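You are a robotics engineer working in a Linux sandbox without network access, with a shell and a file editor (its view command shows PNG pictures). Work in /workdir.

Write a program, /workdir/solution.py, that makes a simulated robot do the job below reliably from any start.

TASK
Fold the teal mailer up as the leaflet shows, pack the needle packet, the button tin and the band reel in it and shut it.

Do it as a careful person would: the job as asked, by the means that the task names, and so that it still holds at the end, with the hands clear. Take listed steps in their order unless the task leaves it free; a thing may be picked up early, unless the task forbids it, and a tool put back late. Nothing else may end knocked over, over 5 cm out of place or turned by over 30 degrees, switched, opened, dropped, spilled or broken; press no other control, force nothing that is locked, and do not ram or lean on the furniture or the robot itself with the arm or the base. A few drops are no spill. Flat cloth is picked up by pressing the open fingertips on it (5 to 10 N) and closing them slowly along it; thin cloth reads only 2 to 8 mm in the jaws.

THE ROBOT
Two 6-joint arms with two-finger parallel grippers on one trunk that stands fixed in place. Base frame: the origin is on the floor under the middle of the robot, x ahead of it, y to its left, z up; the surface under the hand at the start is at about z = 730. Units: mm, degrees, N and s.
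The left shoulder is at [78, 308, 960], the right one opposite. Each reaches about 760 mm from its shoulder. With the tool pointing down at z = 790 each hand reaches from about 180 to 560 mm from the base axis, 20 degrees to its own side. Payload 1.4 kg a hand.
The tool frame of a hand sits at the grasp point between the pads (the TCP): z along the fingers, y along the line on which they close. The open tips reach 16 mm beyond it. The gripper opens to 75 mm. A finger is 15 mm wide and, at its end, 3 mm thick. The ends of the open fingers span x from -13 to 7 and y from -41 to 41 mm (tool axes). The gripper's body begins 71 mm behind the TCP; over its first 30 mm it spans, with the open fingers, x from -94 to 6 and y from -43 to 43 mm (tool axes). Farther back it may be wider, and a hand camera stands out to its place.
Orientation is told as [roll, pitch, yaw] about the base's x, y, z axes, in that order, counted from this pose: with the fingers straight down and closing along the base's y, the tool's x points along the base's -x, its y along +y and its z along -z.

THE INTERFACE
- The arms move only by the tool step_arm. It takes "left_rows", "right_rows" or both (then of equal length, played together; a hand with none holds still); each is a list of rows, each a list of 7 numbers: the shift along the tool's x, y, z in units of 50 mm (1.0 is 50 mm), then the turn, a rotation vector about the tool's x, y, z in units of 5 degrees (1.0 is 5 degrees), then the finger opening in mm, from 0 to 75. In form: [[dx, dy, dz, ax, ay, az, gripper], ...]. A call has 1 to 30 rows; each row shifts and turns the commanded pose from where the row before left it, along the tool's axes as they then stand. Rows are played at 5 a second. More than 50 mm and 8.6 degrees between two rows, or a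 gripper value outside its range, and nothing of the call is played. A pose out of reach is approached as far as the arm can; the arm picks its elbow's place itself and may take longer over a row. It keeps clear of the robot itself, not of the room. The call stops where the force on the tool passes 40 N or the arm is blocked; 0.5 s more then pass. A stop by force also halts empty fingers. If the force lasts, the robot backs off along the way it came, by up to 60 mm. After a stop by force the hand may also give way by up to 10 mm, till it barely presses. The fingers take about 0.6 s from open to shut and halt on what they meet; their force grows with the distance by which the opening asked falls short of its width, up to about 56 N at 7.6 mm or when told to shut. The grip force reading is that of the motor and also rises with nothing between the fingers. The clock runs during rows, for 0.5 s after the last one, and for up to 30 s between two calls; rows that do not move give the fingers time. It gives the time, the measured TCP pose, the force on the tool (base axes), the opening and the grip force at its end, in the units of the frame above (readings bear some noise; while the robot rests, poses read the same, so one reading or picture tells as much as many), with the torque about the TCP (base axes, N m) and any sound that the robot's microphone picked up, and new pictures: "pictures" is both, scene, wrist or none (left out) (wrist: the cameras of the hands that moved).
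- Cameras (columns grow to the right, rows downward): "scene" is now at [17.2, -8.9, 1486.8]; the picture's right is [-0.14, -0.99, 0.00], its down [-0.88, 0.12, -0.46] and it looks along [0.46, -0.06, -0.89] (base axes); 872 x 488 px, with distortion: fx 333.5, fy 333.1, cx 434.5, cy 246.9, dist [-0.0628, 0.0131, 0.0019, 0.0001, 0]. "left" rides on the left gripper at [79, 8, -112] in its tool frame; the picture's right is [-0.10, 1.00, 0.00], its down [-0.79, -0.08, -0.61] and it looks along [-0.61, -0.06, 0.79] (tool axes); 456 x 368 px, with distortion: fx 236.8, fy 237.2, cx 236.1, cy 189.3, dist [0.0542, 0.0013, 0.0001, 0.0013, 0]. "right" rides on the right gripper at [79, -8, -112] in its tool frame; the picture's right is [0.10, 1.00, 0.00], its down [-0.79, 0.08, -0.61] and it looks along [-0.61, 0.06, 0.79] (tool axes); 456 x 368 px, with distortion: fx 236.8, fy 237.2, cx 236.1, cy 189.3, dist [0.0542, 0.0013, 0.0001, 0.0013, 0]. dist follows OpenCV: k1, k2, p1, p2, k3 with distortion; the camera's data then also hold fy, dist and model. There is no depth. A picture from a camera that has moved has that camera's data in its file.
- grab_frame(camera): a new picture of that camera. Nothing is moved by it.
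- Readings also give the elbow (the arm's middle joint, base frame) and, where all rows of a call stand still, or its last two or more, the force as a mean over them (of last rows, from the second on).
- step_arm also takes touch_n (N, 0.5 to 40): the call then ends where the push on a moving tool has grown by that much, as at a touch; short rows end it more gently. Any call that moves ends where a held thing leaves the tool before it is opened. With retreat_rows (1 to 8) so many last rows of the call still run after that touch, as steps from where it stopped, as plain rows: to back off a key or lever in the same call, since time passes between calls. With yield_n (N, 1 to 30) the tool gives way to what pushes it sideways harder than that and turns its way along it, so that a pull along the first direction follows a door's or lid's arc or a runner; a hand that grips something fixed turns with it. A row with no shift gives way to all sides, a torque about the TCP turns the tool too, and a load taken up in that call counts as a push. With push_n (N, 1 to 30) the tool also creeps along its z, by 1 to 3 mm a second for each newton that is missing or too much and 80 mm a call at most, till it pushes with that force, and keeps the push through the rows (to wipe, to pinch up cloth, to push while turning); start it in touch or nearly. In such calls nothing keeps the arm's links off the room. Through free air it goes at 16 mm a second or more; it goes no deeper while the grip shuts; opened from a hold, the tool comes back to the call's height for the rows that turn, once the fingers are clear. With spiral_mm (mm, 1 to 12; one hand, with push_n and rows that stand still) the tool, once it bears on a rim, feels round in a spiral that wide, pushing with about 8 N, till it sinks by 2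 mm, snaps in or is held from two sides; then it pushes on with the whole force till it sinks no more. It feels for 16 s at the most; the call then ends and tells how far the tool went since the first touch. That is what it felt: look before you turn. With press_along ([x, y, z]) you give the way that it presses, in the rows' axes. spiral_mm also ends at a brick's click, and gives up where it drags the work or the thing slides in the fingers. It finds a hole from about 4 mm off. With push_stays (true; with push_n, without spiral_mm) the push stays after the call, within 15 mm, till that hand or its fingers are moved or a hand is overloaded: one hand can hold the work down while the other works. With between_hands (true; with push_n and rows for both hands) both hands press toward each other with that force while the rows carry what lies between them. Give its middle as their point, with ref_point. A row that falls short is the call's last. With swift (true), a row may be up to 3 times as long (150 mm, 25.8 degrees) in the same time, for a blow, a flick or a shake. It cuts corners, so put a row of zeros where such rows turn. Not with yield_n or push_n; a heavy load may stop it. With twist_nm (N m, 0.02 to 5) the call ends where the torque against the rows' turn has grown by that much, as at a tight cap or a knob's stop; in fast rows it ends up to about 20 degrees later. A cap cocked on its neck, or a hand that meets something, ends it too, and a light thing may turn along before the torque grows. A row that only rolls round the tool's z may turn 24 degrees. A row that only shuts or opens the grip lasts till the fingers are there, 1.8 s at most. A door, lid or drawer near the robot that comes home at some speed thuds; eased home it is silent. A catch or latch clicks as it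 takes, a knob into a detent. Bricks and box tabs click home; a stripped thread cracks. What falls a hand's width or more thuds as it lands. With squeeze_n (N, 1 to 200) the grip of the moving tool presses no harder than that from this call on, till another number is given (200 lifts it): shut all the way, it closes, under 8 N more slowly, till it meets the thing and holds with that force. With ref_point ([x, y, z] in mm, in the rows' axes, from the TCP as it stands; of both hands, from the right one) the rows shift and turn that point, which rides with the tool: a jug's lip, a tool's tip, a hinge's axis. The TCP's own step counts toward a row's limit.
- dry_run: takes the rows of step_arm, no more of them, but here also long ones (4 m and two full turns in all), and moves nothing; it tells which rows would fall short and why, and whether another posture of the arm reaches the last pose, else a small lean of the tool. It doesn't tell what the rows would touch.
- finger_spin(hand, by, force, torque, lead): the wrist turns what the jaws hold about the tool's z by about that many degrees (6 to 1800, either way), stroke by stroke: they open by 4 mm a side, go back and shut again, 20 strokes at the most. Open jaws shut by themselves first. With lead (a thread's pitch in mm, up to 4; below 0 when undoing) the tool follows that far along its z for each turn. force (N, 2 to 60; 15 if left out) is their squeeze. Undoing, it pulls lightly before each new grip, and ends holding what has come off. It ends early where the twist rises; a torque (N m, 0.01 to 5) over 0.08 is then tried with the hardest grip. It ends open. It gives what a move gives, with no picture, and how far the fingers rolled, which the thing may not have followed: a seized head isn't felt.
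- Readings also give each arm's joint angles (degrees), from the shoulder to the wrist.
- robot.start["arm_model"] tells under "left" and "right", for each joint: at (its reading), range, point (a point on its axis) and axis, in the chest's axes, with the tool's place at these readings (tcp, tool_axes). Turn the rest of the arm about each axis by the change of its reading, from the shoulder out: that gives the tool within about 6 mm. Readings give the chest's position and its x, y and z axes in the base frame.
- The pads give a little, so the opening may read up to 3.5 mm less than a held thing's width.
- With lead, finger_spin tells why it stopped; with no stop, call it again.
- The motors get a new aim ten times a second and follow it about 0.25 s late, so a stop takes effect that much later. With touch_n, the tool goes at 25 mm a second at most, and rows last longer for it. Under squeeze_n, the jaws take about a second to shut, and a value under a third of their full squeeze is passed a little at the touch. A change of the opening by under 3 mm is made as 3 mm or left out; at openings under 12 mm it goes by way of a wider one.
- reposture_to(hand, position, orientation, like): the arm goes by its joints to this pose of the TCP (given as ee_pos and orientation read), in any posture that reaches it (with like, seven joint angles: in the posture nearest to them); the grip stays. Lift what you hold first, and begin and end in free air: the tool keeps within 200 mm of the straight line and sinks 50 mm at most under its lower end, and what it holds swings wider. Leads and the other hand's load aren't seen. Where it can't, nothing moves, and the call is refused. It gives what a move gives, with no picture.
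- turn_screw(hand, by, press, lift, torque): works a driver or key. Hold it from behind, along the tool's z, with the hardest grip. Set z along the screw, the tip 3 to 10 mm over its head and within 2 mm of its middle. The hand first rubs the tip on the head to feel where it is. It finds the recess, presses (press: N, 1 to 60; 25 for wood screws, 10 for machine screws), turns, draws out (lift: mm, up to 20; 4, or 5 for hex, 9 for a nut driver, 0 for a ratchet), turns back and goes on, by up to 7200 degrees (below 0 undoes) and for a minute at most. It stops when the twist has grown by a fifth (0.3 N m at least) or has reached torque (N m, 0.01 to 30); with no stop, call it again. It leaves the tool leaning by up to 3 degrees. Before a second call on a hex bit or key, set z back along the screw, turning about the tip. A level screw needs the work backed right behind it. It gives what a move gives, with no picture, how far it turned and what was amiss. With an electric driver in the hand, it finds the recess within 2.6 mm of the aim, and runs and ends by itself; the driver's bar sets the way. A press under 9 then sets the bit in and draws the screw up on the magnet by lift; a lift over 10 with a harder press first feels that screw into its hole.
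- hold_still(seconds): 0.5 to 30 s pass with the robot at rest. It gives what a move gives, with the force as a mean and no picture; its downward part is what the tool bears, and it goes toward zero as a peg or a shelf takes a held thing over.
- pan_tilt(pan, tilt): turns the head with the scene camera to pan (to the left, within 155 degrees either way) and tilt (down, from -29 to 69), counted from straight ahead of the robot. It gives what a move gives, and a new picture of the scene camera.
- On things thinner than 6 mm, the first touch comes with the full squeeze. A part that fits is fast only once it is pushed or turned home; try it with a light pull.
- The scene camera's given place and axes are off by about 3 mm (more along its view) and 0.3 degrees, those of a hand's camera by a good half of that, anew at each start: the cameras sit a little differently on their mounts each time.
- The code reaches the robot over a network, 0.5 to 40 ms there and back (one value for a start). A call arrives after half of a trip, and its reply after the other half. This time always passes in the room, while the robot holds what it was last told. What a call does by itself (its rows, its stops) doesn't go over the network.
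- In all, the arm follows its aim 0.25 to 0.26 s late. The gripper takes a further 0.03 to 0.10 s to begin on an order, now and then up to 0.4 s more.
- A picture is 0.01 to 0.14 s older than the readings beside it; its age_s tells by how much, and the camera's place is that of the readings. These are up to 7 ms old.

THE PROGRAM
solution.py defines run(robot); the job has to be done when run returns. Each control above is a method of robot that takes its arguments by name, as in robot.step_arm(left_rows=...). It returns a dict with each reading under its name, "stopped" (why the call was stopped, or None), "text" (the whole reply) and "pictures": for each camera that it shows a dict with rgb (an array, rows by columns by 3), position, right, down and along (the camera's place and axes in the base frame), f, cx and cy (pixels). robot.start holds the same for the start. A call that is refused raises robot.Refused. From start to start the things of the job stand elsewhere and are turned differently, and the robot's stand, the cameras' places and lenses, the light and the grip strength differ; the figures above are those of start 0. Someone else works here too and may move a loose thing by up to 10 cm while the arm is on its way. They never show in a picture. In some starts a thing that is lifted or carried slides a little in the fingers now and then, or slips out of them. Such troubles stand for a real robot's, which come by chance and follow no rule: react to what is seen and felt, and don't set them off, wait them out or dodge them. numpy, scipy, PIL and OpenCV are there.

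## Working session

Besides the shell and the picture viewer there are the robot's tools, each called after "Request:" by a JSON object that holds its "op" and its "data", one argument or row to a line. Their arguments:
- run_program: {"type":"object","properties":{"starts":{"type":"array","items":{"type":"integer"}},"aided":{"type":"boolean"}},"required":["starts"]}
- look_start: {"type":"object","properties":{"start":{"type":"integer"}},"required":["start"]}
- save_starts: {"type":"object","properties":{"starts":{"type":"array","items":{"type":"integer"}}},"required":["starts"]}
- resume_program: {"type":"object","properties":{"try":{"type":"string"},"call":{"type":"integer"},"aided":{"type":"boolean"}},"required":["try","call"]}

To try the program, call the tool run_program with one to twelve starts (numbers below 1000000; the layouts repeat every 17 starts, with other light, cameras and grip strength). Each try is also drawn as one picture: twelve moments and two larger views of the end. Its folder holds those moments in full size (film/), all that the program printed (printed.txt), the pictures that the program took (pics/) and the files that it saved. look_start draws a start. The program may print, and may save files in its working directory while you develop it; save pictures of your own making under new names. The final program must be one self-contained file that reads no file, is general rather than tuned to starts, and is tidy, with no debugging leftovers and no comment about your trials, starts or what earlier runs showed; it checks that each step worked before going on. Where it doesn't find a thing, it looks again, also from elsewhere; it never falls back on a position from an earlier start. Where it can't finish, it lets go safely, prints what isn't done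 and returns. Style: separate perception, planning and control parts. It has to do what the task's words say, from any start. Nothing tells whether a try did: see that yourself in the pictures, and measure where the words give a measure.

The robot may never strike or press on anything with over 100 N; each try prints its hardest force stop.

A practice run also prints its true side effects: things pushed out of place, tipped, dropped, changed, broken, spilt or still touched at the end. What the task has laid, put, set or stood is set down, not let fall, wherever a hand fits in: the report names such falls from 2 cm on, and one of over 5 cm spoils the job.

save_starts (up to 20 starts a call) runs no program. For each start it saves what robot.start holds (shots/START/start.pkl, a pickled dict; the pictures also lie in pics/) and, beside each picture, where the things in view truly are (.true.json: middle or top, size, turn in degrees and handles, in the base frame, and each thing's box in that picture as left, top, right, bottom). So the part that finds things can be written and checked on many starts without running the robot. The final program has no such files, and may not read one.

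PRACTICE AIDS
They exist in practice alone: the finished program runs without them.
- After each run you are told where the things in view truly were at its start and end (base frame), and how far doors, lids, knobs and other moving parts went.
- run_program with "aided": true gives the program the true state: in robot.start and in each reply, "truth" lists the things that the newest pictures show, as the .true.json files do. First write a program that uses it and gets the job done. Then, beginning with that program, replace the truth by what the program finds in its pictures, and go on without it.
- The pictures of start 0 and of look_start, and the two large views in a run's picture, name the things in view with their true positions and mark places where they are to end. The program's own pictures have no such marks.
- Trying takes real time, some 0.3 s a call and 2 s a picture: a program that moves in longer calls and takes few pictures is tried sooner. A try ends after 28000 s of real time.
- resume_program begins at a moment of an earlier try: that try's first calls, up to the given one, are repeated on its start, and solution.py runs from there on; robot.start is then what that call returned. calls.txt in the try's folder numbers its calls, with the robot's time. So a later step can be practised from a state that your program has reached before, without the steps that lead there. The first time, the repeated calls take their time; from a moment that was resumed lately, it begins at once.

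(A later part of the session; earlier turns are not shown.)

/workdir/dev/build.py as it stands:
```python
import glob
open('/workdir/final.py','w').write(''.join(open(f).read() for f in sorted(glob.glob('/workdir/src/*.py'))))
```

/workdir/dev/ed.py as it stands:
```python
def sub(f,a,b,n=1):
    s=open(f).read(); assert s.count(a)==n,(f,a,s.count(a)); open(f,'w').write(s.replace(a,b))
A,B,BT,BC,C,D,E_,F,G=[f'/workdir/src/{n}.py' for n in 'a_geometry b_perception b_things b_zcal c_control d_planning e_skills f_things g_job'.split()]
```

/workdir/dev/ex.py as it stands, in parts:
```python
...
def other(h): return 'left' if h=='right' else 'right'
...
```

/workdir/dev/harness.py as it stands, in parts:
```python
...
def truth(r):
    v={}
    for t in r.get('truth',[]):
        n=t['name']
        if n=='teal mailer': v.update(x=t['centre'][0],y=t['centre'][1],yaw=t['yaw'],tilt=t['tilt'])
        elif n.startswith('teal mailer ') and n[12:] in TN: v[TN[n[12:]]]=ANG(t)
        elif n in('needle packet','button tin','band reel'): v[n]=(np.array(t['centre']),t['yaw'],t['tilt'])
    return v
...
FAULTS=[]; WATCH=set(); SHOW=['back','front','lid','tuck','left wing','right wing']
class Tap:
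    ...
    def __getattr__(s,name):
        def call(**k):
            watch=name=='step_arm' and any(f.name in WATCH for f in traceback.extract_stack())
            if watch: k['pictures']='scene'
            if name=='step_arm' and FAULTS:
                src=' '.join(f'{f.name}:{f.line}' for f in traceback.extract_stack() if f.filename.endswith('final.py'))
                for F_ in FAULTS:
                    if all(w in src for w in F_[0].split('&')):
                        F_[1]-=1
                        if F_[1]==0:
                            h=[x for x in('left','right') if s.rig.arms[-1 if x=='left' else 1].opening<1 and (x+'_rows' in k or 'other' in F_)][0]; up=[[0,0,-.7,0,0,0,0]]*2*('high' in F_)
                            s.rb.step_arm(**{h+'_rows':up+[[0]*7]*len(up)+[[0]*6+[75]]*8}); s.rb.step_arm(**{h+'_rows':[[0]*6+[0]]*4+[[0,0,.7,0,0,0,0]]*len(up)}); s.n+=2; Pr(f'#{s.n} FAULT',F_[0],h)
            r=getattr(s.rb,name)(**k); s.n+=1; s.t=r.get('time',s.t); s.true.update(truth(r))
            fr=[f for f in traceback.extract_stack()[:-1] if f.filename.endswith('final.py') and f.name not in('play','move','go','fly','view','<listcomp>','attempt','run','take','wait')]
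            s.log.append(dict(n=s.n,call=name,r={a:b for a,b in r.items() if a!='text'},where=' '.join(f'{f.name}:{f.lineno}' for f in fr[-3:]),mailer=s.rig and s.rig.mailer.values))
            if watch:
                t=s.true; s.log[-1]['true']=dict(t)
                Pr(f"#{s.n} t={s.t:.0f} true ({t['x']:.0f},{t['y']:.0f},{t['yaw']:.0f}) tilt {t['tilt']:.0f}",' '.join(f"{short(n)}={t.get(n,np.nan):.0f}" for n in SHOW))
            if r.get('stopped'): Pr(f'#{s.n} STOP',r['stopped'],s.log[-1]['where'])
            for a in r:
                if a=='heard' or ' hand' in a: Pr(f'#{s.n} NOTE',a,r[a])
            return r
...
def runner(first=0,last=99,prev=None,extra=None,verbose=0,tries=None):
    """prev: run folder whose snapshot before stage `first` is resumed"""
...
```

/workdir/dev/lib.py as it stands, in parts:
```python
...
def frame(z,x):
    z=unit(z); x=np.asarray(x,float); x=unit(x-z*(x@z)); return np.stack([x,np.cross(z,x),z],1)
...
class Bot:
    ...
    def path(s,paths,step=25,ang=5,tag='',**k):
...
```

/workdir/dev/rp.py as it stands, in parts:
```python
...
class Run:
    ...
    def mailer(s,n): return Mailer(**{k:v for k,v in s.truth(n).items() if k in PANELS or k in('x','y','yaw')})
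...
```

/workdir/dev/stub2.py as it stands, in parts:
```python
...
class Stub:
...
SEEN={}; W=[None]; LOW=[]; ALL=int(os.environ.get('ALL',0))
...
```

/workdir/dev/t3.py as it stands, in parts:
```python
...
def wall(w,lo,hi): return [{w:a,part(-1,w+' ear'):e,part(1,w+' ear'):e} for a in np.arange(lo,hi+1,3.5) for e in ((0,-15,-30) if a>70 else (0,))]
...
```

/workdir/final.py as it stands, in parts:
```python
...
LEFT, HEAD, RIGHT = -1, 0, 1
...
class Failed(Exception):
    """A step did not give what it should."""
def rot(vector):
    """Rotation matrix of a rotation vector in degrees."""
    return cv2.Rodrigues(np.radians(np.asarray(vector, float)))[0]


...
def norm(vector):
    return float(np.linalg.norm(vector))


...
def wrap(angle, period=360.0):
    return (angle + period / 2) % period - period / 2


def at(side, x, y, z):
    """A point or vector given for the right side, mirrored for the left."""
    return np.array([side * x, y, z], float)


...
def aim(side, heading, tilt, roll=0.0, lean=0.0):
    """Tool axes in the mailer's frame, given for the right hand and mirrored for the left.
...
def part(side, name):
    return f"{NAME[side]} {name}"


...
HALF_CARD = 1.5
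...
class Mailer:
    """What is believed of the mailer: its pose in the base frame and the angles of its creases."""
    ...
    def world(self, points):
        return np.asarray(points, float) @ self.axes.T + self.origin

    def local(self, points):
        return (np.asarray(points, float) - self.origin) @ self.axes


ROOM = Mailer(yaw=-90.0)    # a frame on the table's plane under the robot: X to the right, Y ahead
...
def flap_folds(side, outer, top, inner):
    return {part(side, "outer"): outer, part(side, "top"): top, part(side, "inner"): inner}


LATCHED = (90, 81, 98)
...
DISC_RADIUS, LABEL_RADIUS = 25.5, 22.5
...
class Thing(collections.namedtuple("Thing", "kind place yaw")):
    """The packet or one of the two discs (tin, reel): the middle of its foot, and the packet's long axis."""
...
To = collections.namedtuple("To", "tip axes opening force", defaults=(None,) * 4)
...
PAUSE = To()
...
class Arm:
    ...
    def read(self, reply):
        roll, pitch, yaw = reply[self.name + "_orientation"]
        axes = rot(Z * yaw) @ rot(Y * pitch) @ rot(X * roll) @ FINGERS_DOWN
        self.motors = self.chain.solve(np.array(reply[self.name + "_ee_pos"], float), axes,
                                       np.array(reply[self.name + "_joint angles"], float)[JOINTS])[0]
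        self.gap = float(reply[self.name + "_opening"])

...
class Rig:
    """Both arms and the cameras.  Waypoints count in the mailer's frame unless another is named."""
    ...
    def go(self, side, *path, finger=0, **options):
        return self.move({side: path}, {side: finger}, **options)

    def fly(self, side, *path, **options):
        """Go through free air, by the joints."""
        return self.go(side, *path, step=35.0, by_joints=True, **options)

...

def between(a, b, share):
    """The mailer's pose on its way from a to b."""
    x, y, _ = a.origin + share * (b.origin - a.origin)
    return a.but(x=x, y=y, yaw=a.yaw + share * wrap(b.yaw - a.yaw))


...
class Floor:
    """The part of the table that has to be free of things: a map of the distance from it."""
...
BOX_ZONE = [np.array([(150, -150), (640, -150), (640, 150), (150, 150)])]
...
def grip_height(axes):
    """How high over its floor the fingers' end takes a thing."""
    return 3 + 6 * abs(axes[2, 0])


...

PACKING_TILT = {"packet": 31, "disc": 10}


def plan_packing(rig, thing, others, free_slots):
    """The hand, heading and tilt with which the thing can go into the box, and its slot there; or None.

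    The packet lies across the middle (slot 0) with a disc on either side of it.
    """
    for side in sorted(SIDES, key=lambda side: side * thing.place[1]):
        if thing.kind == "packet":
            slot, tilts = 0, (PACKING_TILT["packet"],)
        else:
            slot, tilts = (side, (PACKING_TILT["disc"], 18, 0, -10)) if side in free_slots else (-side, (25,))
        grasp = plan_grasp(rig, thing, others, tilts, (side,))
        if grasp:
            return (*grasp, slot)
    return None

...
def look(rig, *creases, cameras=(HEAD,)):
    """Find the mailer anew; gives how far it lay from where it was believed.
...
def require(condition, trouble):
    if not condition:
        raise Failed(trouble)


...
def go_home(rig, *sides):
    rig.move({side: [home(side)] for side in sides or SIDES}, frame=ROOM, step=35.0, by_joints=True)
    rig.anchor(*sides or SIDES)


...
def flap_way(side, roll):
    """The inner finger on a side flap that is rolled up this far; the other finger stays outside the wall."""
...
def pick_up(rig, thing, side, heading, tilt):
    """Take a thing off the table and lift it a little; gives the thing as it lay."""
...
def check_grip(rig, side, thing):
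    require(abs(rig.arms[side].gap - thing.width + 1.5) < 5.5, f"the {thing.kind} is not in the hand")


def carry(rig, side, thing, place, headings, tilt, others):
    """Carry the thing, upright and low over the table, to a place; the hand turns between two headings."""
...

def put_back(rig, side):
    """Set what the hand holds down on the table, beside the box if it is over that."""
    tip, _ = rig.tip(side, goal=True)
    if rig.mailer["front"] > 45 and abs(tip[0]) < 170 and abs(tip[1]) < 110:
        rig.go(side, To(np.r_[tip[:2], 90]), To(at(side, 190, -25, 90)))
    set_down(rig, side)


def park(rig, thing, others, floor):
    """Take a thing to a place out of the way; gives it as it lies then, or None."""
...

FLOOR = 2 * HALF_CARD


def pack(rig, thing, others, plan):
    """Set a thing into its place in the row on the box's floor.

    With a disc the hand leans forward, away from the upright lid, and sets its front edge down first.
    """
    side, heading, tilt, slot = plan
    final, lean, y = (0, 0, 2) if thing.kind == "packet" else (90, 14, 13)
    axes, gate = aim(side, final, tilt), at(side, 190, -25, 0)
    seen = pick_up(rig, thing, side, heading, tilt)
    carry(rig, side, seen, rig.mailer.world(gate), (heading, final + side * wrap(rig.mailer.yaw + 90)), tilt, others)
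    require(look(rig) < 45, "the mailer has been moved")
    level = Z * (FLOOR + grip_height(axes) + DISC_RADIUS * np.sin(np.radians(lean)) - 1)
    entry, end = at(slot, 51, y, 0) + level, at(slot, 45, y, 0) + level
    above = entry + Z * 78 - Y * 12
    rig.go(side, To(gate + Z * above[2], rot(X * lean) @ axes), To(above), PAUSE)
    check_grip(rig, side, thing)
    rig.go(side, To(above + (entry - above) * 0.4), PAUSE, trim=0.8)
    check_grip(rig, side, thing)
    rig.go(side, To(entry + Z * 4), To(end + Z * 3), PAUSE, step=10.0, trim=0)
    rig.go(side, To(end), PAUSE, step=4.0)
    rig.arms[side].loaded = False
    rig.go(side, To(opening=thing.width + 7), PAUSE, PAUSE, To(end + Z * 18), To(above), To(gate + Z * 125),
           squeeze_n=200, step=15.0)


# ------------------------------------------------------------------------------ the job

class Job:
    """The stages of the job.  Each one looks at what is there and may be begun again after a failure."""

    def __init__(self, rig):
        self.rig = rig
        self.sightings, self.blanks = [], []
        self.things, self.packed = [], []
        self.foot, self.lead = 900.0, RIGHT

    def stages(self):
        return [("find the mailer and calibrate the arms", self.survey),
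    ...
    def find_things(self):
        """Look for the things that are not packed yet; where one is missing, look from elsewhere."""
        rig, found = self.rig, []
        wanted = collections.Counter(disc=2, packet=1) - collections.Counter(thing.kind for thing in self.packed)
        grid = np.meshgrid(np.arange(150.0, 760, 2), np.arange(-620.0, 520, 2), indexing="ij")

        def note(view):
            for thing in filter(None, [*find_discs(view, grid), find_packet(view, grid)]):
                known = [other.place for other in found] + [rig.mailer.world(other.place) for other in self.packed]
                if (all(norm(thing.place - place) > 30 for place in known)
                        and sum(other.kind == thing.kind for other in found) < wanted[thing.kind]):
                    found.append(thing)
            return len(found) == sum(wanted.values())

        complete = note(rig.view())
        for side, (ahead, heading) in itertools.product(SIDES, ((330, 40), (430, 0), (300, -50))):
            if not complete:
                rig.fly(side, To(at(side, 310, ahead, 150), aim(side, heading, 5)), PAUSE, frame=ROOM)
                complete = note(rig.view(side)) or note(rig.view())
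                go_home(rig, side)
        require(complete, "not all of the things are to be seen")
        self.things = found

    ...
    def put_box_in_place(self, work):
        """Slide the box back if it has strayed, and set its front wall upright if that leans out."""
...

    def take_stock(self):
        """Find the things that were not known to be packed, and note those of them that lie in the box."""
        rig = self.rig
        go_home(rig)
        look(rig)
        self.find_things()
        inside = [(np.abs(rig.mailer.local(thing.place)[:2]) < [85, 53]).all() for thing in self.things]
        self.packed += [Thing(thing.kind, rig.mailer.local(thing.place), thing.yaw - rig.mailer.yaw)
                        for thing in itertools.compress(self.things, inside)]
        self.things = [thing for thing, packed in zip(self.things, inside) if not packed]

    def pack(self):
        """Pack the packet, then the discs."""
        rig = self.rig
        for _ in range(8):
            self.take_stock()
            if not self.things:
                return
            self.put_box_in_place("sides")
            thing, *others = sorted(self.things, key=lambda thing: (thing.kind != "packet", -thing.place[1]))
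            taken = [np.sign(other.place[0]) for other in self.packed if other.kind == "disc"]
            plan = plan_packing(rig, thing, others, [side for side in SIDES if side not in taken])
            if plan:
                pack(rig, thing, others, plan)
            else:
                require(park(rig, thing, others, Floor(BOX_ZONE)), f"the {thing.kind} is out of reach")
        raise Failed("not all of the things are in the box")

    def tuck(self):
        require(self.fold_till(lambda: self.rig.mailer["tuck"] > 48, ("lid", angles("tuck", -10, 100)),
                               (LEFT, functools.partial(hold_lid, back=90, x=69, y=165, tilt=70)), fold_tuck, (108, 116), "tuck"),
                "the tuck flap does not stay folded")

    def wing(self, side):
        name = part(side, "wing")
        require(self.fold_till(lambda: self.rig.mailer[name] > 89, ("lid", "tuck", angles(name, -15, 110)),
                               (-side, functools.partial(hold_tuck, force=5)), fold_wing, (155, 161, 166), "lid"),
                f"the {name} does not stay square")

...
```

Request:
{"op": "resume_program", "data": {
  "try": "runs/079_start204",
  "call": 391,
  "aided": true
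}}

```text
start 204: the program ran to its end; ended at 1021 s after 138 calls; force stops 0; side effects: none; picture: runs/081_start204/film.png
truly, at the start (base frame, mm): teal mailer middle [361.0, -40.0, 731.0], turned -114.0 degrees; needle packet middle [279.0, -385.0, 738.0], turned 75.0 degrees; teal mailer inside top [364.0, -41.0, 733.0], turned -114.0 degrees; button tin middle [325.0, 289.0, 738.0], turned -62.0 degrees; band reel middle [420.0, -286.0, 738.0], turned 69.0 degrees; teal mailer front wall middle [283.0, -4.0, 731.0], turned to 0.0 degrees (shut 90.0, open 0.0); teal mailer left front ear middle [331.0, 99.0, 731.0], turned to -0.0 degrees (shut 90.0, open 0.0); teal mailer right inner wall middle [280.0, -216.0, 731.0], turned to 0.0 degrees (shut 90.0, open 0.0); teal mailer right wall top middle [295.0, -185.0, 731.0], turned to 0.0 degrees (shut 90.0, open 0.0); teal mailer right outer wall middle [309.0, -153.0, 731.0], turned to -0.0 degrees (shut 90.0, open 0.0); teal mailer left outer wall middle [412.0, 74.0, 731.0], turned to -0.0 degrees (shut 90.0, open 0.0); teal mailer right back ear middle [390.0, -178.0, 731.0], turned to 0.0 degrees (shut 90.0, open 0.0); teal mailer right front ear middle [237.0, -108.0, 731.0], turned to -0.0 degrees (shut 90.0, open 0.0); teal mailer left wall top middle [427.0, 106.0, 731.0], turned to 0.0 degrees (shut 90.0, open 0.0); teal mailer left inner wall middle [441.0, 137.0, 731.0], turned to 0.0 degrees (shut 90.0, open 0.0); teal mailer right lid wing middle [472.0, -205.0, 731.0], turned to 0.0 degrees (shut 90.0, open 0.0)
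truly, at the end (base frame, mm): teal mailer middle [387.0, 5.0, 731.0], turned -90.0 degrees; needle packet middle [393.0, 3.0, 741.0], turned -179.0 degrees; teal mailer inside top [391.0, 5.0, 733.0], turned -90.0 degrees; button tin middle [401.0, 47.0, 741.0], turned 147.0 degrees; band reel middle [404.0, -41.0, 741.0], turned -131.0 degrees; wing nut middle [335.0, 466.0, 739.0], turned 16.0 degrees; frame riser middle [265.0, 466.0, 737.0], turned 90.0 degrees; wing nut middle [335.0, 524.0, 739.0], turned 4.0 degrees; frame riser middle [265.0, 524.0, 737.0], turned 90.0 degrees; heddle block middle [425.0, 565.0, 751.0], turned -84.0 degrees; wing nut middle [335.0, 582.0, 739.0], turned -8.0 degrees; frame riser middle [265.0, 582.0, 737.0], turned 90.0 degrees; wound shuttle middle [510.0, 555.0, 739.0], turned -93.0 degrees; heddle block middle [425.0, 630.0, 751.0], turned -96.0 degrees; teal mailer left lid wing middle [443.0, 110.0, 847.0], turned to 0.1 degrees (shut 90.0, open 0.0); teal mailer right lid wing middle [444.0, -100.0, 847.0], turned to 0.7 degrees (shut 90.0, open 0.0)
truly, parts that move: teal mailer front wall turns from 90 (shut) to 0 (open) degrees: 0 at the start, 0 to 90.4 on the way, 89.5 at the end; teal mailer left front ear turns from 90 (shut) to 0 (open) degrees: -0 at the start, -0 to 89.5 on the way, 89.5 at the end; teal mailer right inner wall turns from 90 (shut) to 0 (open) degrees: 0 at the start, 0 to 98.7 on the way, 98.6 at the end; teal mailer right wall top turns from 90 (shut) to 0 (open) degrees: 0 at the start, 0 to 80.6 on the way, 80.6 at the end; teal mailer right outer wall turns from 90 (shut) to 0 (open) degrees: -0 at the start, -0 to 89.6 on the way, 89.6 at the end; teal mailer left outer wall turns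 from 90 (shut) to 0 (open) degrees: -0 at the start, -0 to 89.6 on the way, 89.6 at the end; teal mailer right back ear turns from 90 (shut) to 0 (open) degrees: 0 at the start, 0 to 89.5 on the way, 89.5 at the end; teal mailer right front ear turns from 90 (shut) to 0 (open) degrees: -0 at the start, -0 to 89.5 on the way, 89.5 at the end
the packet is not in the hand; trying again
the disc is not in the hand; trying again
the disc is not in the hand; trying again
```

```bash
cd /workdir/dev; cat > /tmp/e.py <<'E'
from ed import *
s=open(F).read(); s=s[:s.index('FLOOR = 2 * HALF_CARD')]+'''FLOOR = 2 * HALF_CARD
SLOT_PITCH = 45.0


def on_floor(axes, lean, x, y):
    """Where the fingers end when a thing held with these axes, leant forward, meets the box's floor."""
    return np.array([x, y, FLOOR + grip_height(axes) + DISC_RADIUS * np.sin(np.radians(lean)) - 1])


def gate(side):
    """The place beside the box from which a hand goes in over the side wall."""
    return at(side, 190, -25, 0)


def leave_in_box(rig, side, thing, end, above):
    rig.go(side, To(end), PAUSE, step=4.0)
    rig.arms[side].loaded = False
    rig.go(side, To(opening=thing.width + 7), PAUSE, PAUSE, To(end + Z * 18), To(above), To(gate(side) + Z * 125),
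           squeeze_n=200, step=15.0)


def pack(rig, thing, others, plan):
    """Set a thing into its place in the row on the box's floor.

    With a disc the hand leans forward, away from the upright lid, and sets its front edge down first.
    """
    side, heading, tilt, slot = plan
    final, lean, y = (0, 0, 2) if thing.kind == "packet" else (90, 14, 13)
    axes = aim(side, final, tilt)
    seen = pick_up(rig, thing, side, heading, tilt)
    carry(rig, side, seen, rig.mailer.world(gate(side)), (heading, final + side * wrap(rig.mailer.yaw + 90)), tilt, others)
    require(look(rig) < 45, "the mailer has been moved")
    entry, end = (on_floor(axes, lean, slot * x, y) for x in (SLOT_PITCH + 6, SLOT_PITCH))
    above = entry + Z * 78 - Y * 12
    rig.go(side, To(gate(side) + Z * above[2], rot(X * lean) @ axes), To(above), PAUSE)
    check_grip(rig, side, thing)
    rig.go(side, To(above + (entry - above) * 0.4), PAUSE, trim=0.8)
    check_grip(rig, side, thing)
    rig.go(side, To(entry + Z * 4), To(end + Z * 3), PAUSE, step=10.0, trim=0)
    check_grip(rig, side, thing)
    leave_in_box(rig, side, thing, end, above)


def reseat(rig, thing):
    """Lift a thing that lies amiss in the box (it is given in the mailer's frame) and set it down in its place."""
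    x, y, _ = thing.place
    side = RIGHT if x > 0 or thing.kind == "packet" else LEFT
    if thing.kind == "packet":
        final, lean, turn, slot, fits = 0, 0, wrap(thing.yaw - 90, 180), 0, abs(x) < 45
    else:
        final, lean, turn, slot, fits = 90, np.clip(y / 2, 0, 8), 0, side, -10 < y < 20
    if not fits or abs(turn) > 25:
        return print(f"The {thing.kind} stays as it lies in the box: the fingers do not fit round it.")
    axes = aim(side, final, PACKING_TILT[thing.kind])
    start, end = on_floor(axes, lean, x, y), on_floor(axes, lean, slot * SLOT_PITCH, np.clip(y, -8, 14))
    axes, rise = rot(X * lean) @ axes, rot(X * lean) @ Z * 80
    rig.fly(side, To(gate(side) + Z * 110, rot(Z * turn) @ axes, thing.width + 11))
    rig.go(side, To(start + rise), To(start + rise * 0.6), PAUSE)
    rig.go(side, To(start + Z), PAUSE, step=10.0, trim=0.8)
    rig.go(side, To(opening=0), squeeze_n=25, trim=0)
    check_grip(rig, side, thing)
    rig.go(side, To(start + Z * 14), To(end + Z * 14, axes), To(end + Z * 3), PAUSE, step=8.0, trim=0)
    leave_in_box(rig, side, thing, end, end + rise)
    go_home(rig, side)
'''
open(F,'w').write(s)
a=open(G).read(); i=a.index('    def take_stock'); j=a.index('    def tuck(self)')
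a=a[:i]+'''    def take_stock(self):
        """Find the things that were not known to be packed, and note those of them that lie in the box.

        One that has fallen in, or that lies in the way of a wing, is set down anew.
        """
        rig = self.rig
        go_home(rig)
        look(rig)
        self.find_things()
        inside = [(np.abs(rig.mailer.local(thing.place)[:2]) < [85, 53]).all() for thing in self.things]
        arrived = [Thing(thing.kind, rig.mailer.local(thing.place), thing.yaw - rig.mailer.yaw)
                   for thing in itertools.compress(self.things, inside)]
        self.things = [thing for thing, packed in zip(self.things, inside) if not packed]
        self.packed += arrived
        fallen, self.set_down = not self.set_down, False
        for thing in arrived:
            if fallen or abs(thing.place[0]) > SLOT_PITCH + 8:
                reseat(rig, thing)

    def pack(self):
        """Pack the packet, then the discs."""
        rig = self.rig
        for _ in range(8):
            self.take_stock()
            if not self.things:
                return
            self.put_box_in_place("sides")
            thing, *others = sorted(self.things, key=lambda thing: (thing.kind != "packet", -thing.place[1]))
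            taken = [np.sign(other.place[0]) for other in self.packed if other.kind == "disc"]
            plan = plan_packing(rig, thing, others, [side for side in SIDES if side not in taken])
            if plan:
                pack(rig, thing, others, plan)
                self.set_down = True
            else:
                require(park(rig, thing, others, Floor(BOX_ZONE)), f"the {thing.kind} is out of reach")
        raise Failed("not all of the things are in the box")

'''+a[j:]
open(G,'w').write(a)
sub(G,'self.things, self.packed = [], []','self.things, self.packed, self.set_down = [], [], False')
sub(G,'''        for side, (ahead, heading) in itertools.product(SIDES, ((330, 40), (430, 0), (300, -50))):
            if not complete:
                rig.fly(side, To(at(side, 310, ahead, 150), aim(side, heading, 5)), PAUSE, frame=ROOM)
''','''        for side, way in search_poses(rig.mailer):
            if not complete:
                rig.fly(side, way, PAUSE, frame=ROOM)
''')
sub(D,'''def between(a, b, share):''','''def search_poses(mailer):
    """Hands and poses in the room's frame from which to look into the box, if it stands, and over the table."""
    over_box = [(side, To(ROOM.local(mailer.world(at(side, 35, -20, 125))), aim(side, 80, -5))) for side in SIDES]
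    over_table = [(side, To(at(side, 310, ahead, 150), aim(side, heading, 5)))
                  for side in SIDES for ahead, heading in ((330, 40), (430, 0), (300, -50))]
    return over_box * int(mailer["front"] > 45) + over_table


def between(a, b, share):''')
E
python3 - < /tmp/e.py; cd ..; python3 dev/build.py
cat > /tmp/t.py <<'E'
import sys; sys.argv=sys.argv[:1]
exec(open('/workdir/dev/stub2.py').read().split("FOOT=")[0])
start=pickle.load(open('/workdir/shots/3/start.pkl','rb')); ALL=1
f={'front':89,'back':90}
for s in SIDES: f.update(flap_folds(s,*LATCHED)); f[part(s,'front ear')]=f[part(s,'back ear')]=89
for x in (381,401):
    s=Stub(start); job=Job(Rig(s)); s.rig=rig=job.rig; rig.mailer=Mailer(x=x,yaw=-90.,**f); W[:]=[job,0,0,x]; go_home(rig); W[1]=1
    def tryit():
        for side,way in search_poses(rig.mailer)[:2]:
            rig.fly(side,way,PAUSE,frame=ROOM); go_home(rig,side)
    exec(compile('def sp(rig):\n for side,way in search_poses(rig.mailer)[:2]:\n  rig.fly(side,way,PAUSE,frame=ROOM)\n  go_home(rig,side)','final.py','exec')); sp(rig)
    for t in [('packet',0,-10,90),('packet',30,-5,110),('disc',49,0,0),('disc',-57,15,0),('disc',57,-9,0)]:
        W[3]=t; reseat(rig,Thing(t[0],np.array([t[1],t[2],0.]),t[3]))
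for k,v in SEEN.items(): print(k,' '.join(f'{a}={b[0]}@{b[1]}s{b[2]}' for a,b in v.items() if 'base' not in a and 'ear' not in a and 'outer' not in a))
E
python3 /tmp/t.py
```

```text
sp:3 l:lid=0@12/16s381 l:tuck=-12@13/16s381 l:left wing=2@12/16s381 r:lid=0@12/16s381 r:tuck=-12@13/16s381 r:right wing=2@12/16s381
sp:4 go_home:1306 l:lid=0@1/15s381 l:tuck=-12@0/15s381 l:left wing=2@1/15s381 r:lid=0@1/15s381 r:tuck=-12@0/15s381 r:right wing=2@1/15s381
reseat:1989 r:front=-2@5/6s('packet', 30, -5, 110) r:right top=1@5/6s('packet', 30, -5, 110) r:right inner=1@5/6s('packet', 30, -5, 110) r:lid=-1@4/6s('disc', 49, 0, 0) r:tuck=-32@2/6s('disc', 49, 0, 0) l:lid=-6@5/6s('disc', -57, 15, 0) l:tuck=-22@4/6s('disc', -57, 15, 0) l:back=-2@4/6s('disc', -57, 15, 0)
reseat:1990 r:front=2@0/1s('packet', 0, -10, 90) r:lid=-1@0/1s('disc', 49, 0, 0) r:tuck=-32@0/1s('disc', 49, 0, 0) l:tuck=-22@0/1s('disc', -57, 15, 0)
reseat:1988 r:lid=0@10/11s('disc', 49, 0, 0) r:tuck=-9@9/11s('disc', 49, 0, 0) l:lid=0@9/10s('disc', -57, 15, 0)
reseat:1992 r:tuck=-32@0/6s('disc', 49, 0, 0) r:lid=2@5/6s('disc', 49, 0, 0) l:tuck=-22@0/7s('disc', -57, 15, 0)
reseat:1993 leave_in_box:1946 r:lid=-1@1/2s('disc', 49, 0, 0) r:tuck=-31@1/2s('disc', 49, 0, 0) l:tuck=-20@0/2s('disc', -57, 15, 0)
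reseat:1993 leave_in_box:1948 r:lid=-1@2/21s('disc', 49, 0, 0) r:tuck=-31@4/21s('disc', 49, 0, 0) l:back=1@0/21s('disc', -57, 15, 0) l:lid=-3@4/21s('disc', -57, 15, 0) l:tuck=-20@0/21s('disc', -57, 15, 0) r:front=-1@0/21s('disc', 57, -9, 0)
```

```bash
cd /workdir/dev; cat > /tmp/e.py <<'E'
from ed import *
sub(F,'90, np.clip(y / 2, 0, 8), 0, side, -10 < y < 20','90, 11, 0, side, -7 < y < 22')
sub(F,'np.clip(y, -8, 14))','np.clip(y, 2, 12))')
sub(F,'rig.go(side, To(start + Z), PAUSE','rig.go(side, To(start - Z), PAUSE')
sub(F,'rot(X * lean) @ Z * 80','rot(X * lean) @ Z * 75')
sub(D,'''    over_box = [(side, To(ROOM.local(mailer.world(at(side, 35, -20, 125))), aim(side, 80, -5))) for side in SIDES]
''','''    over_box = [(side, To(ROOM.local(mailer.world(at(side, 40, -8, 115))), rot(X * 15) @ aim(side, 90, 0))) for side in SIDES]
''')
E
python3 - < /tmp/e.py; cd ..; python3 dev/build.py; sed -i "s/57,-9,0/57,-5,0/" /tmp/t.py; python3 /tmp/t.py | cut -c1-400
cat > solution.py <<'E'
import sys; sys.path.insert(0,'/workdir/dev')
from harness import *
FAULTS += [['pack:rig.go(side, To(above + (entry',k] for k in (1,2,3)]
run=runner(10,10,prev='079_start204')
E
python3 -c "import solution"
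```

```text
sp:3 l:tuck=-11@12/16s381 l:left wing=-3@12/16s381 l:lid=0@12/16s381 r:tuck=-11@12/16s381 r:right wing=-3@12/16s381 r:lid=0@12/16s381
sp:4 go_home:1306 l:lid=0@1/15s381 l:tuck=-11@1/15s381 l:left wing=-3@1/15s381 r:lid=0@1/15s381 r:tuck=-11@1/15s381 r:right wing=-3@1/15s381
reseat:1989 r:front=-8@5/6s('disc', 49, 0, 0) r:right top=0@4/6s('packet', 30, -5, 110) r:right inner=0@4/6s('packet', 30, -5, 110) l:tuck=-9@5/6s('disc', -57, 15, 0) l:lid=-2@4/6s('disc', -57, 15, 0) l:back=1@4/6s('disc', -57, 15, 0)
reseat:1990 r:front=1@0/1s('packet', 0, -10, 90) l:tuck=-9@0/1s('disc', -57, 15, 0)
reseat:1993 leave_in_box:1948 r:front=-5@2/20s('disc', 49, 0, 0) l:tuck=-5@0/20s('disc', -57, 15, 0)
reseat:1992 l:tuck=-9@1/7s('disc', -57, 15, 0)
reseat:1993 leave_in_box:1946 l:tuck=-5@0/2s('disc', -57, 15, 0)
```

Request:
{"op": "resume_program", "data": {
  "try": "runs/079_start204",
  "call": 391,
  "aided": true
}}

```text
start 204: the program ran to its end; ended at 972 s after 101 calls; force stops 0; side effects: order needles was dropped, not set down; order tin was dropped, not set down; order reel was dropped, not set down; needle packet was let fall 7 cm into its place; button tin was let fall 7 cm into its place; band reel was let fall 8 cm into its place; picture: runs/082_start204/film.png
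truly, at the start (base frame, mm): teal mailer middle [361.0, -40.0, 731.0], turned -114.0 degrees; needle packet middle [279.0, -385.0, 738.0], turned 75.0 degrees; teal mailer inside top [364.0, -41.0, 733.0], turned -114.0 degrees; button tin middle [325.0, 289.0, 738.0], turned -62.0 degrees; band reel middle [420.0, -286.0, 738.0], turned 69.0 degrees; teal mailer front wall middle [283.0, -4.0, 731.0], turned to 0.0 degrees (shut 90.0, open 0.0); teal mailer left front ear middle [331.0, 99.0, 731.0], turned to -0.0 degrees (shut 90.0, open 0.0); teal mailer right inner wall middle [280.0, -216.0, 731.0], turned to 0.0 degrees (shut 90.0, open 0.0); teal mailer right wall top middle [295.0, -185.0, 731.0], turned to 0.0 degrees (shut 90.0, open 0.0); teal mailer right outer wall middle [309.0, -153.0, 731.0], turned to -0.0 degrees (shut 90.0, open 0.0); teal mailer left outer wall middle [412.0, 74.0, 731.0], turned to -0.0 degrees (shut 90.0, open 0.0); teal mailer right back ear middle [390.0, -178.0, 731.0], turned to 0.0 degrees (shut 90.0, open 0.0); teal mailer right front ear middle [237.0, -108.0, 731.0], turned to -0.0 degrees (shut 90.0, open 0.0); teal mailer left wall top middle [427.0, 106.0, 731.0], turned to 0.0 degrees (shut 90.0, open 0.0); teal mailer left inner wall middle [441.0, 137.0, 731.0], turned to 0.0 degrees (shut 90.0, open 0.0); teal mailer right lid wing middle [472.0, -205.0, 731.0], turned to 0.0 degrees (shut 90.0, open 0.0)
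truly, at the end (base frame, mm): teal mailer middle [381.0, 3.0, 731.0], turned -90.0 degrees; needle packet middle [381.0, 1.0, 741.0], turned -180.0 degrees; teal mailer inside top [385.0, 3.0, 733.0], turned -90.0 degrees; button tin middle [390.0, 48.0, 741.0], turned -149.0 degrees; band reel middle [389.0, -44.0, 741.0], turned 155.0 degrees; wing nut middle [335.0, 466.0, 739.0], turned 16.0 degrees; frame riser middle [265.0, 466.0, 737.0], turned 90.0 degrees; wing nut middle [335.0, 524.0, 739.0], turned 4.0 degrees; frame riser middle [265.0, 524.0, 737.0], turned 90.0 degrees; heddle block middle [425.0, 565.0, 751.0], turned -84.0 degrees; wing nut middle [335.0, 582.0, 739.0], turned -8.0 degrees; frame riser middle [265.0, 582.0, 737.0], turned 90.0 degrees; wound shuttle middle [510.0, 555.0, 739.0], turned -93.0 degrees; heddle block middle [425.0, 630.0, 751.0], turned -96.0 degrees; teal mailer left lid wing middle [437.0, 108.0, 847.0], turned to 0.1 degrees (shut 90.0, open 0.0); teal mailer right lid wing middle [437.0, -102.0, 847.0], turned to 0.4 degrees (shut 90.0, open 0.0)
truly, parts that move: teal mailer front wall turns from 90 (shut) to 0 (open) degrees: 0 at the start, 0 to 90.5 on the way, 89.1 at the end; teal mailer left front ear turns from 90 (shut) to 0 (open) degrees: -0 at the start, -0 to 89.5 on the way, 89.5 at the end; teal mailer right inner wall turns from 90 (shut) to 0 (open) degrees: 0 at the start, 0 to 98.7 on the way, 98.4 at the end; teal mailer right wall top turns from 90 (shut) to 0 (open) degrees: 0 at the start, 0 to 80.8 on the way, 80.8 at the end; teal mailer right outer wall turns from 90 (shut) to 0 (open) degrees: -0 at the start, -0 to 89.6 on the way, 89.6 at the end; teal mailer left outer wall turns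 from 90 (shut) to 0 (open) degrees: -0 at the start, -0 to 89.6 on the way, 89.6 at the end; teal mailer right back ear turns from 90 (shut) to 0 (open) degrees: 0 at the start, 0 to 89.5 on the way, 89.5 at the end; teal mailer right front ear turns from 90 (shut) to 0 (open) degrees: -0 at the start, -0 to 89.5 on the way, 89.5 at the end
the packet is not in the hand; trying again
the disc is not in the hand; trying again
the disc is not in the hand; trying again
```

```bash
cd /workdir; cut -c1-170 runs/082_start204/out.txt | tail -14; python3 - <<'E'
import sys,pickle; sys.path.insert(0,'/workdir/dev')
import harness as H, final as F, numpy as np
L=pickle.load(open('runs/082_start204/log.pkl','rb'))['log']
for e in L:
    if 'reseat' in e['where'] and 'info' in e:
        u=H.truth(e['r']); m=F.Mailer(x=u['x'],y=u['y'],yaw=u['yaw']); (h,(p,d,f,g)),=e['info'].items()
        near=min([(np.linalg.norm(m.local(v[0])-p),m.local(v[0]),v[2]) for k,v in u.items() if isinstance(v,tuple)],key=lambda t:t[0])
        print(e['n'],e['where'].split()[-1],p.round(),d.round(),f'g{g:.0f}','item',near[1].round(),f't{near[2]:.0f}',f"box {u['x']:.0f},{u['y']:.0f} tilt{u['tilt']:.0f}")
E
```

```text
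#401 hold_front_wall (392,-1,-90) d(3,-1,0) B=90/90
#414 pack (392,-1,-90) d(3,-1,-0) 
#417 FAULT pack:rig.go(side, To(above + (entry right
#418 >>> the packet is not in the hand; trying again
#425 take_stock (392,-1,-90) d(3,-1,-0) things packet[ -0. -14.  11.] tin[-290.  -69.    8.] reel[311. 163.   8.] 
#443 pack (392,-1,-90) d(3,-1,-0) 
#446 FAULT pack:rig.go(side, To(above + (entry left
#447 >>> the disc is not in the hand; trying again
#454 take_stock (393,-1,-90) d(4,-1,-0) things packet[ 1. -5. 11.] tin[-47.  -2.  11.] reel[310. 164.   8.] 
#472 pack (387,2,-89) d(3,-2,0) 
#475 FAULT pack:rig.go(side, To(above + (entry right
#476 >>> the disc is not in the hand; trying again
#483 take_stock (387,2,-89) d(3,-2,0) things packet[ 0. -4. 11.] tin[-47.   6.  11.] reel[48.  1. 11.] 
== end #492 t=972
427 reseat:1987 [191. -26. 110.] [ 1. -0.  0.] g47 item [  1. -11.  11.] t0 box 389,0 tilt0
428 reseat:1988 [ 1. -9. 53.] [ 0.  0. -0.] g47 item [  1. -11.  11.] t0 box 389,0 tilt0
429 reseat:1989 [  2. -11.   7.] [ 1. -1. -0.] g47 item [  1. -11.  11.] t0 box 389,0 tilt0
430 reseat:1990 [  2. -10.   6.] [ 1. -0. -1.] g35 item [  2. -11.  11.] t0 box 389,0 tilt0
431 reseat:1992 [ 2. -0. 10.] [ 2. -2. -1.] g35 item [ 1. -1. 15.] t0 box 389,0 tilt0
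432 leave_in_box:1946 [ 2. -0.  7.] [ 2. -2. -1.] g35 item [ 2. -1. 12.] t0 box 389,0 tilt0
433 leave_in_box:1948 [189. -24. 126.] [-1.  1.  1.] g43 item [ 2. -1. 11.] t0 box 389,0 tilt0
434 go_home:1306 [399. -51. 228.] [-0. -1. -2.] g75 item [313. 165.   8.] t0 box 389,0 tilt0
456 reseat:1987 [-190.  -26.  108.] [ 0. -1. -2.] g62 item [-46.   2.  11.] t0 box 389,0 tilt0
457 reseat:1988 [-48.  -9.  55.] [-1. -0. -1.] g62 item [-46.   2.  11.] t0 box 389,0 tilt0
458 reseat:1989 [-44.   5.  16.] [4. 5. 7.] g62 item [-46.   6.  11.] t0 box 386,0 tilt0
459 reseat:1990 [-46.   2.  10.] [2. 2. 1.] g48 item [-45.   8.  11.] t0 box 386,1 tilt0
460 reseat:1992 [-46.   1.  12.] [-1. -1. -2.] g48 item [-45.   8.  13.] t1 box 386,1 tilt1
461 leave_in_box:1946 [-45.   1.  11.] [-0. -1. -0.] g48 item [-45.   8.  11.] t1 box 386,1 tilt0
462 leave_in_box:1948 [-189.  -24.  126.] [1. 1. 1.] g58 item [-45.   9.  11.] t0 box 385,1 tilt0
463 go_home:1306 [-401.  -56.  231.] [ 0. -1.  1.] g75 item [-45.   9.  11.] t0 box 385,1 tilt0
485 reseat:1987 [191. -26. 108.] [ 1. -1. -2.] g62 item [50.  4. 11.] t0 box 384,4 tilt0
486 reseat:1988 [51. -5. 55.] [ 1.  0. -0.] g62 item [50.  4. 11.] t0 box 384,4 tilt0
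487 reseat:1989 [48.  8. 16.] [-2.  5.  6.] g62 item [50.  7. 11.] t0 box 383,4 tilt0
488 reseat:1990 [48.  6. 13.] [-2.  3.  3.] g51 item [50. 10. 12.] t2 box 383,4 tilt0
489 reseat:1992 [47.  2. 14.] [ 2. -1.  0.] g51 item [48.  6. 13.] t1 box 383,4 tilt0
490 leave_in_box:1946 [47.  2. 12.] [ 2. -1.  1.] g51 item [48.  6. 11.] t1 box 383,4 tilt0
491 leave_in_box:1948 [190. -25. 126.] [0. 0. 1.] g58 item [47.  8. 11.] t0 box 381,3 tilt0
492 go_home:1306 [401. -57. 231.] [0. 0. 1.] g75 item [47.  8. 11.] t0 box 381,3 tilt0
```

```bash
cd /workdir/dev; cat > /tmp/e.py <<'E'
from ed import *
s=open(F).read(); s=s[:s.index('def leave_in_box')]+'''def pack(rig, thing, others, plan):
    """Set a thing into its place in the row on the box's floor.

    With a disc the hand leans forward, away from the upright lid, and sets its front edge down first.
    """
    side, heading, tilt, slot = plan
    final, lean, y = (0, 0, 2) if thing.kind == "packet" else (90, 14, 13)
    axes = aim(side, final, tilt)
    seen = pick_up(rig, thing, side, heading, tilt)
    carry(rig, side, seen, rig.mailer.world(gate(side)), (heading, final + side * wrap(rig.mailer.yaw + 90)), tilt, others)
    require(look(rig) < 45, "the mailer has been moved")
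    entry, end = (on_floor(axes, lean, slot * x, y) for x in (SLOT_PITCH + 6, SLOT_PITCH))
    above = entry + Z * 78 - Y * 12
    rig.go(side, To(gate(side) + Z * above[2], rot(X * lean) @ axes), To(above), PAUSE)
    check_grip(rig, side, thing)
    rig.go(side, To(above + (entry - above) * 0.4), PAUSE, trim=0.8)
    check_grip(rig, side, thing)
    rig.go(side, To(entry + Z * 4), To(end + Z * 3), PAUSE, step=10.0, trim=0)
    rig.go(side, To(end), PAUSE, step=4.0)
    check_grip(rig, side, thing)
    rig.arms[side].loaded = False
    rig.go(side, To(opening=thing.width + 7), PAUSE, PAUSE, To(end + Z * 18), To(above), To(gate(side) + Z * 125),
           squeeze_n=200, step=15.0)


def fingers_fit(thing):
    """Whether the fingers find room round a thing in the box, which is given in the mailer's frame."""
    x, y, _ = thing.place
    return abs(x) < 45 and abs(wrap(thing.yaw - 90, 180)) < 25 if thing.kind == "packet" else -9 < y < 22


def take_out(rig, thing):
    """Lift a thing, which is given in the mailer's frame, out of the box and set it down beside it."""
    x, y, _ = thing.place
    side = RIGHT if x > 0 or thing.kind == "packet" else LEFT
    heading, lean = (wrap(thing.yaw - 90, 180), 0) if thing.kind == "packet" else (90, 10)
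    axes = aim(side, heading, PACKING_TILT[thing.kind])
    start, rise = on_floor(axes, lean, x, y), rot(X * lean) @ Z * 80
    rig.fly(side, To(gate(side) + Z * 110, rot(X * lean) @ axes, thing.width + 9))
    rig.go(side, To(start + rise), To(start + rise * 0.6), PAUSE)
    rig.go(side, To(start - Z), PAUSE, step=10.0, trim=0.8)
    rig.arms[side].loaded = True
    rig.go(side, To(opening=0), squeeze_n=25, trim=0)
    rig.go(side, To(start * [0.9, 0.5, 1] + Y * 4 + rise), step=10.0)
    check_grip(rig, side, thing)
    put_back(rig, side)
'''
s=s.replace('''To(at(side, 190, -25, 90)))''','''To(gate(side) + Z * 90))''')
g='''def gate(side):
    """The place beside the box from which a hand goes in over the side wall."""
    return at(side, 190, -25, 0)


'''
s=s.replace(g,'').replace('def put_back',g+'def put_back')
open(F,'w').write(s)
sub(G,'''        One that has fallen in, or that lies in the way of a wing, is set down anew.''','''        One that has fallen in, or that lies in the way of a wing, is taken out to be packed anew.''')
sub(G,'''        self.packed += arrived
        fallen, self.set_down = not self.set_down, False
        for thing in arrived:
            if fallen or abs(thing.place[0]) > SLOT_PITCH + 8:
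                reseat(rig, thing)
''','''        fallen, self.set_down = not self.set_down, False
        for thing in arrived:
            if (fallen or abs(thing.place[0]) > SLOT_PITCH + 8) and fingers_fit(thing) and self.taken_out < 3:
                self.taken_out += 1
                take_out(rig, thing)
                return self.take_stock()
            self.packed.append(thing)
''')
sub(G,'self.things, self.packed, self.set_down = [], [], False','self.things, self.packed = [], []\n        self.set_down, self.taken_out = False, 0')
sub(D,'at(side, 40, -8, 115))), rot(X * 15) @ aim(side, 90, 0)))','at(side, 60, -22, 115))), rot(X * 17) @ aim(side, 90, 5)))')
E
python3 - < /tmp/e.py; cd ..; python3 dev/build.py; sed -i "s/reseat(rig,\(.*\))$/take_out(rig,\1)/" /tmp/t.py; python3 /tmp/t.py | cut -c1-300 | grep -v take_out
```

```text
sp:3 l:tuck=1@12/16s381 r:tuck=1@12/16s381
sp:4 go_home:1306 l:tuck=1@1/15s381 r:tuck=1@1/15s381
```

Request:
{"op": "resume_program", "data": {
  "try": "runs/079_start204",
  "call": 391,
  "aided": true
}}

```text
start 204: the program ran to its end; ended at 1069 s after 161 calls; force stops 0; side effects: order needles was dropped, not set down; needle packet was let fall 7 cm into its place; picture: runs/083_start204/film.png
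truly, at the start (base frame, mm): teal mailer middle [361.0, -40.0, 731.0], turned -114.0 degrees; needle packet middle [279.0, -385.0, 738.0], turned 75.0 degrees; teal mailer inside top [364.0, -41.0, 733.0], turned -114.0 degrees; button tin middle [325.0, 289.0, 738.0], turned -62.0 degrees; band reel middle [420.0, -286.0, 738.0], turned 69.0 degrees; teal mailer front wall middle [283.0, -4.0, 731.0], turned to 0.0 degrees (shut 90.0, open 0.0); teal mailer left front ear middle [331.0, 99.0, 731.0], turned to -0.0 degrees (shut 90.0, open 0.0); teal mailer right inner wall middle [280.0, -216.0, 731.0], turned to 0.0 degrees (shut 90.0, open 0.0); teal mailer right wall top middle [295.0, -185.0, 731.0], turned to 0.0 degrees (shut 90.0, open 0.0); teal mailer right outer wall middle [309.0, -153.0, 731.0], turned to -0.0 degrees (shut 90.0, open 0.0); teal mailer left outer wall middle [412.0, 74.0, 731.0], turned to -0.0 degrees (shut 90.0, open 0.0); teal mailer right back ear middle [390.0, -178.0, 731.0], turned to 0.0 degrees (shut 90.0, open 0.0); teal mailer right front ear middle [237.0, -108.0, 731.0], turned to -0.0 degrees (shut 90.0, open 0.0); teal mailer left wall top middle [427.0, 106.0, 731.0], turned to 0.0 degrees (shut 90.0, open 0.0); teal mailer left inner wall middle [441.0, 137.0, 731.0], turned to 0.0 degrees (shut 90.0, open 0.0); teal mailer right lid wing middle [472.0, -205.0, 731.0], turned to 0.0 degrees (shut 90.0, open 0.0)
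truly, at the end (base frame, mm): teal mailer middle [389.0, 2.0, 731.0], turned -90.0 degrees; needle packet middle [396.0, 5.0, 741.0], turned -177.0 degrees; teal mailer inside top [393.0, 2.0, 733.0], turned -90.0 degrees; button tin middle [405.0, 48.0, 741.0], turned -150.0 degrees; band reel middle [406.0, -38.0, 741.0], turned 158.0 degrees; wing nut middle [335.0, 466.0, 739.0], turned 16.0 degrees; frame riser middle [265.0, 466.0, 737.0], turned 90.0 degrees; wing nut middle [335.0, 524.0, 739.0], turned 4.0 degrees; frame riser middle [265.0, 524.0, 737.0], turned 90.0 degrees; heddle block middle [425.0, 565.0, 751.0], turned -84.0 degrees; wing nut middle [335.0, 582.0, 739.0], turned -8.0 degrees; frame riser middle [265.0, 582.0, 737.0], turned 90.0 degrees; wound shuttle middle [510.0, 555.0, 739.0], turned -93.0 degrees; heddle block middle [425.0, 630.0, 751.0], turned -96.0 degrees; teal mailer right lid wing middle [446.0, -103.0, 847.0], turned to 0.6 degrees (shut 90.0, open 0.0); teal mailer left lid wing middle [446.0, 108.0, 847.0], turned to 0.1 degrees (shut 90.0, open 0.0)
truly, parts that move: teal mailer front wall turns from 90 (shut) to 0 (open) degrees: 0 at the start, 0 to 90.3 on the way, 89.6 at the end; teal mailer left front ear turns from 90 (shut) to 0 (open) degrees: -0 at the start, -0 to 89.5 on the way, 89.5 at the end; teal mailer right inner wall turns from 90 (shut) to 0 (open) degrees: 0 at the start, 0 to 98.7 on the way, 98.6 at the end; teal mailer right wall top turns from 90 (shut) to 0 (open) degrees: 0 at the start, 0 to 80.6 on the way, 80.6 at the end; teal mailer right outer wall turns from 90 (shut) to 0 (open) degrees: -0 at the start, -0 to 89.6 on the way, 89.6 at the end; teal mailer left outer wall turns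 from 90 (shut) to 0 (open) degrees: -0 at the start, -0 to 89.6 on the way, 89.6 at the end; teal mailer right back ear turns from 90 (shut) to 0 (open) degrees: 0 at the start, 0 to 89.5 on the way, 89.5 at the end; teal mailer right front ear turns from 90 (shut) to 0 (open) degrees: -0 at the start, -0 to 89.5 on the way, 89.5 at the end
the packet is not in the hand; trying again
the packet is not in the hand; trying again
the packet is not in the hand; trying again
```

```bash
cd /workdir; cut -c1-150 runs/083_start204/out.txt | tail -19 | sed 's/tin.*//'; cat > dev/itm.py <<'E'
import sys,pickle; sys.path.insert(0,'/workdir/dev')
import harness as H, final as F, numpy as np
L=pickle.load(open(f'/workdir/runs/{sys.argv[1]}/log.pkl','rb'))['log']
for e in L:
    if int(sys.argv[2])<=e['n']<=int(sys.argv[3]) and len(e.get('info',[]))==1:
        u=H.truth(e['r']); m=F.Mailer(x=u['x'],y=u['y'],yaw=u['yaw']); (h,(p,d,f,g)),=e['info'].items()
        near=min([(np.linalg.norm(m.local(v[0])-p),m.local(v[0]),v[2]) for k,v in u.items() if isinstance(v,tuple)],key=lambda t:t[0])
        print(e['n'],e['where'].split()[-1],p.round(),d.round(),f'g{g:.0f}','item',near[1].round(),f't{near[2]:.0f}',f"box {u['x']:.0f},{u['y']:.0f} tilt{u['tilt']:.0f}")
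E
```

```text
#425 take_stock (393,-1,-90) d(3,-2,-0) things packet[ -1. -13.  11.] 
#436 take_stock (393,-1,-90) d(3,-1,-0) things packet[189. -32.   8.] 
#446 pack (393,-1,-90) d(3,-1,-0) 
#449 FAULT pack:rig.go(side, To(above + (entry right
#450 >>> the packet is not in the hand; trying again
#457 take_stock (393,-2,-90) d(3,-2,-0) things packet[ -1. -10.  11.] 
#468 take_stock (394,-2,-90) d(4,-1,-0) things packet[189. -47.   8.] 
#478 pack (394,-2,-90) d(4,-1,0) 
#481 FAULT pack:rig.go(side, To(above + (entry right
#482 >>> the packet is not in the hand; trying again
#489 take_stock (394,-2,-90) d(4,-1,-0) things packet[ -2. -10.  11.] 
#500 take_stock (394,-3,-90) d(4,-2,0) things packet[188. -35.   8.] 
#510 pack (394,-3,-90) d(4,-2,-0) 
#517 take_stock (394,-3,-90) d(4,-2,-0) things packet[-1.  3. 11.] 
#527 pack (394,-3,-90) d(4,-2,-0) 
#534 take_stock (394,-2,-90) d(4,-1,0) things packet[-0.  2. 11.] 
#544 pack (393,1,-89) d(3,-1,1) 
#551 take_stock (393,1,-90) d(4,-1,0) things packet[-4.  3. 11.] 
== end #552 t=1069
```

```bash
cd /workdir/dev; cat > /tmp/e.py <<'E'
from ed import *
sub(G,'''        One that has fallen in, or that lies in the way of a wing, is taken out to be packed anew.''','''        One that lies in the way there is taken out to be packed anew.''')
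sub(G,'''        fallen, self.set_down = not self.set_down, False
''','')
sub(G,'''(fallen or abs(thing.place[0]) > SLOT_PITCH + 8) and''','''in_the_way(thing) and''')
sub(G,'self.things, self.packed = [], []\n        self.set_down, self.taken_out = False, 0','self.things, self.packed, self.taken_out = [], [], 0')
sub(G,'''                self.set_down = True\n''','')
sub(F,'''def fingers_fit(thing):
    """Whether the fingers find room round a thing in the box, which is given in the mailer's frame."""
    x, y, _ = thing.place
    return abs(x) < 45 and abs(wrap(thing.yaw - 90, 180)) < 25 if thing.kind == "packet" else -9 < y < 22


''','')
sub(F,'SLOT_PITCH = 45.0\n','')
sub(D,'''PACKING_TILT = {"packet": 31, "disc": 10}
''','''PACKING_TILT = {"packet": 31, "disc": 10}
SLOT_PITCH = 45.0


def in_the_way(thing):
    """Whether a thing, given in the mailer's frame, lies where a disc or a wing of the lid has to go."""
    if thing.kind == "packet":
        return abs(thing.place[0]) + 0.6 * abs(wrap(thing.yaw - 90, 180)) > 13
    return abs(thing.place[0]) > SLOT_PITCH + 8


def fingers_fit(thing):
    """Whether the fingers find room round a thing in the box, which is given in the mailer's frame."""
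    if thing.kind == "packet":
        return abs(thing.place[0]) < 45 and abs(wrap(thing.yaw - 90, 180)) < 25
    return -9 < thing.place[1] < 22
''')
E
python3 - < /tmp/e.py; cd ..; python3 dev/build.py
cat > solution.py <<'E'
import sys; sys.path.insert(0,'/workdir/dev')
from harness import *
FAULTS += [['raise_front_wall:rig.go(folder, To(at(folder, 52, -138',1,'other'],
 ['ear:require&hold_front_wall:slide_held',1],
 ['ear:require&fold_ear:rig.go(side, way(angle - 10',3,'other'],
 ['get_under_flap:rig.go(side, To(at(side, 245',1,'hold'],
 ['roll_flap:rig.go(side, *[flap_way(side, roll) for roll in stretch',9,'hold'],
 ['fold_tuck:rig.go(side, way(68',1,'hold'],
 ['fold_wing:rig.go(side, way((angle',3,'hold'],
 ['carry:rig.go',1],
]
run=runner(0,99)
E
python3 - <<'E'
import sys; sys.path.insert(0,'dev')
from ed import *
sub('/workdir/dev/harness.py',"""(x+'_rows' in k or 'other' in F_)][0]""","""(x+'_rows' in k)!=('other' in F_ or 'hold' in F_)][0]""")
E
python3 -c "import solution"
```

```text
(no output)
```

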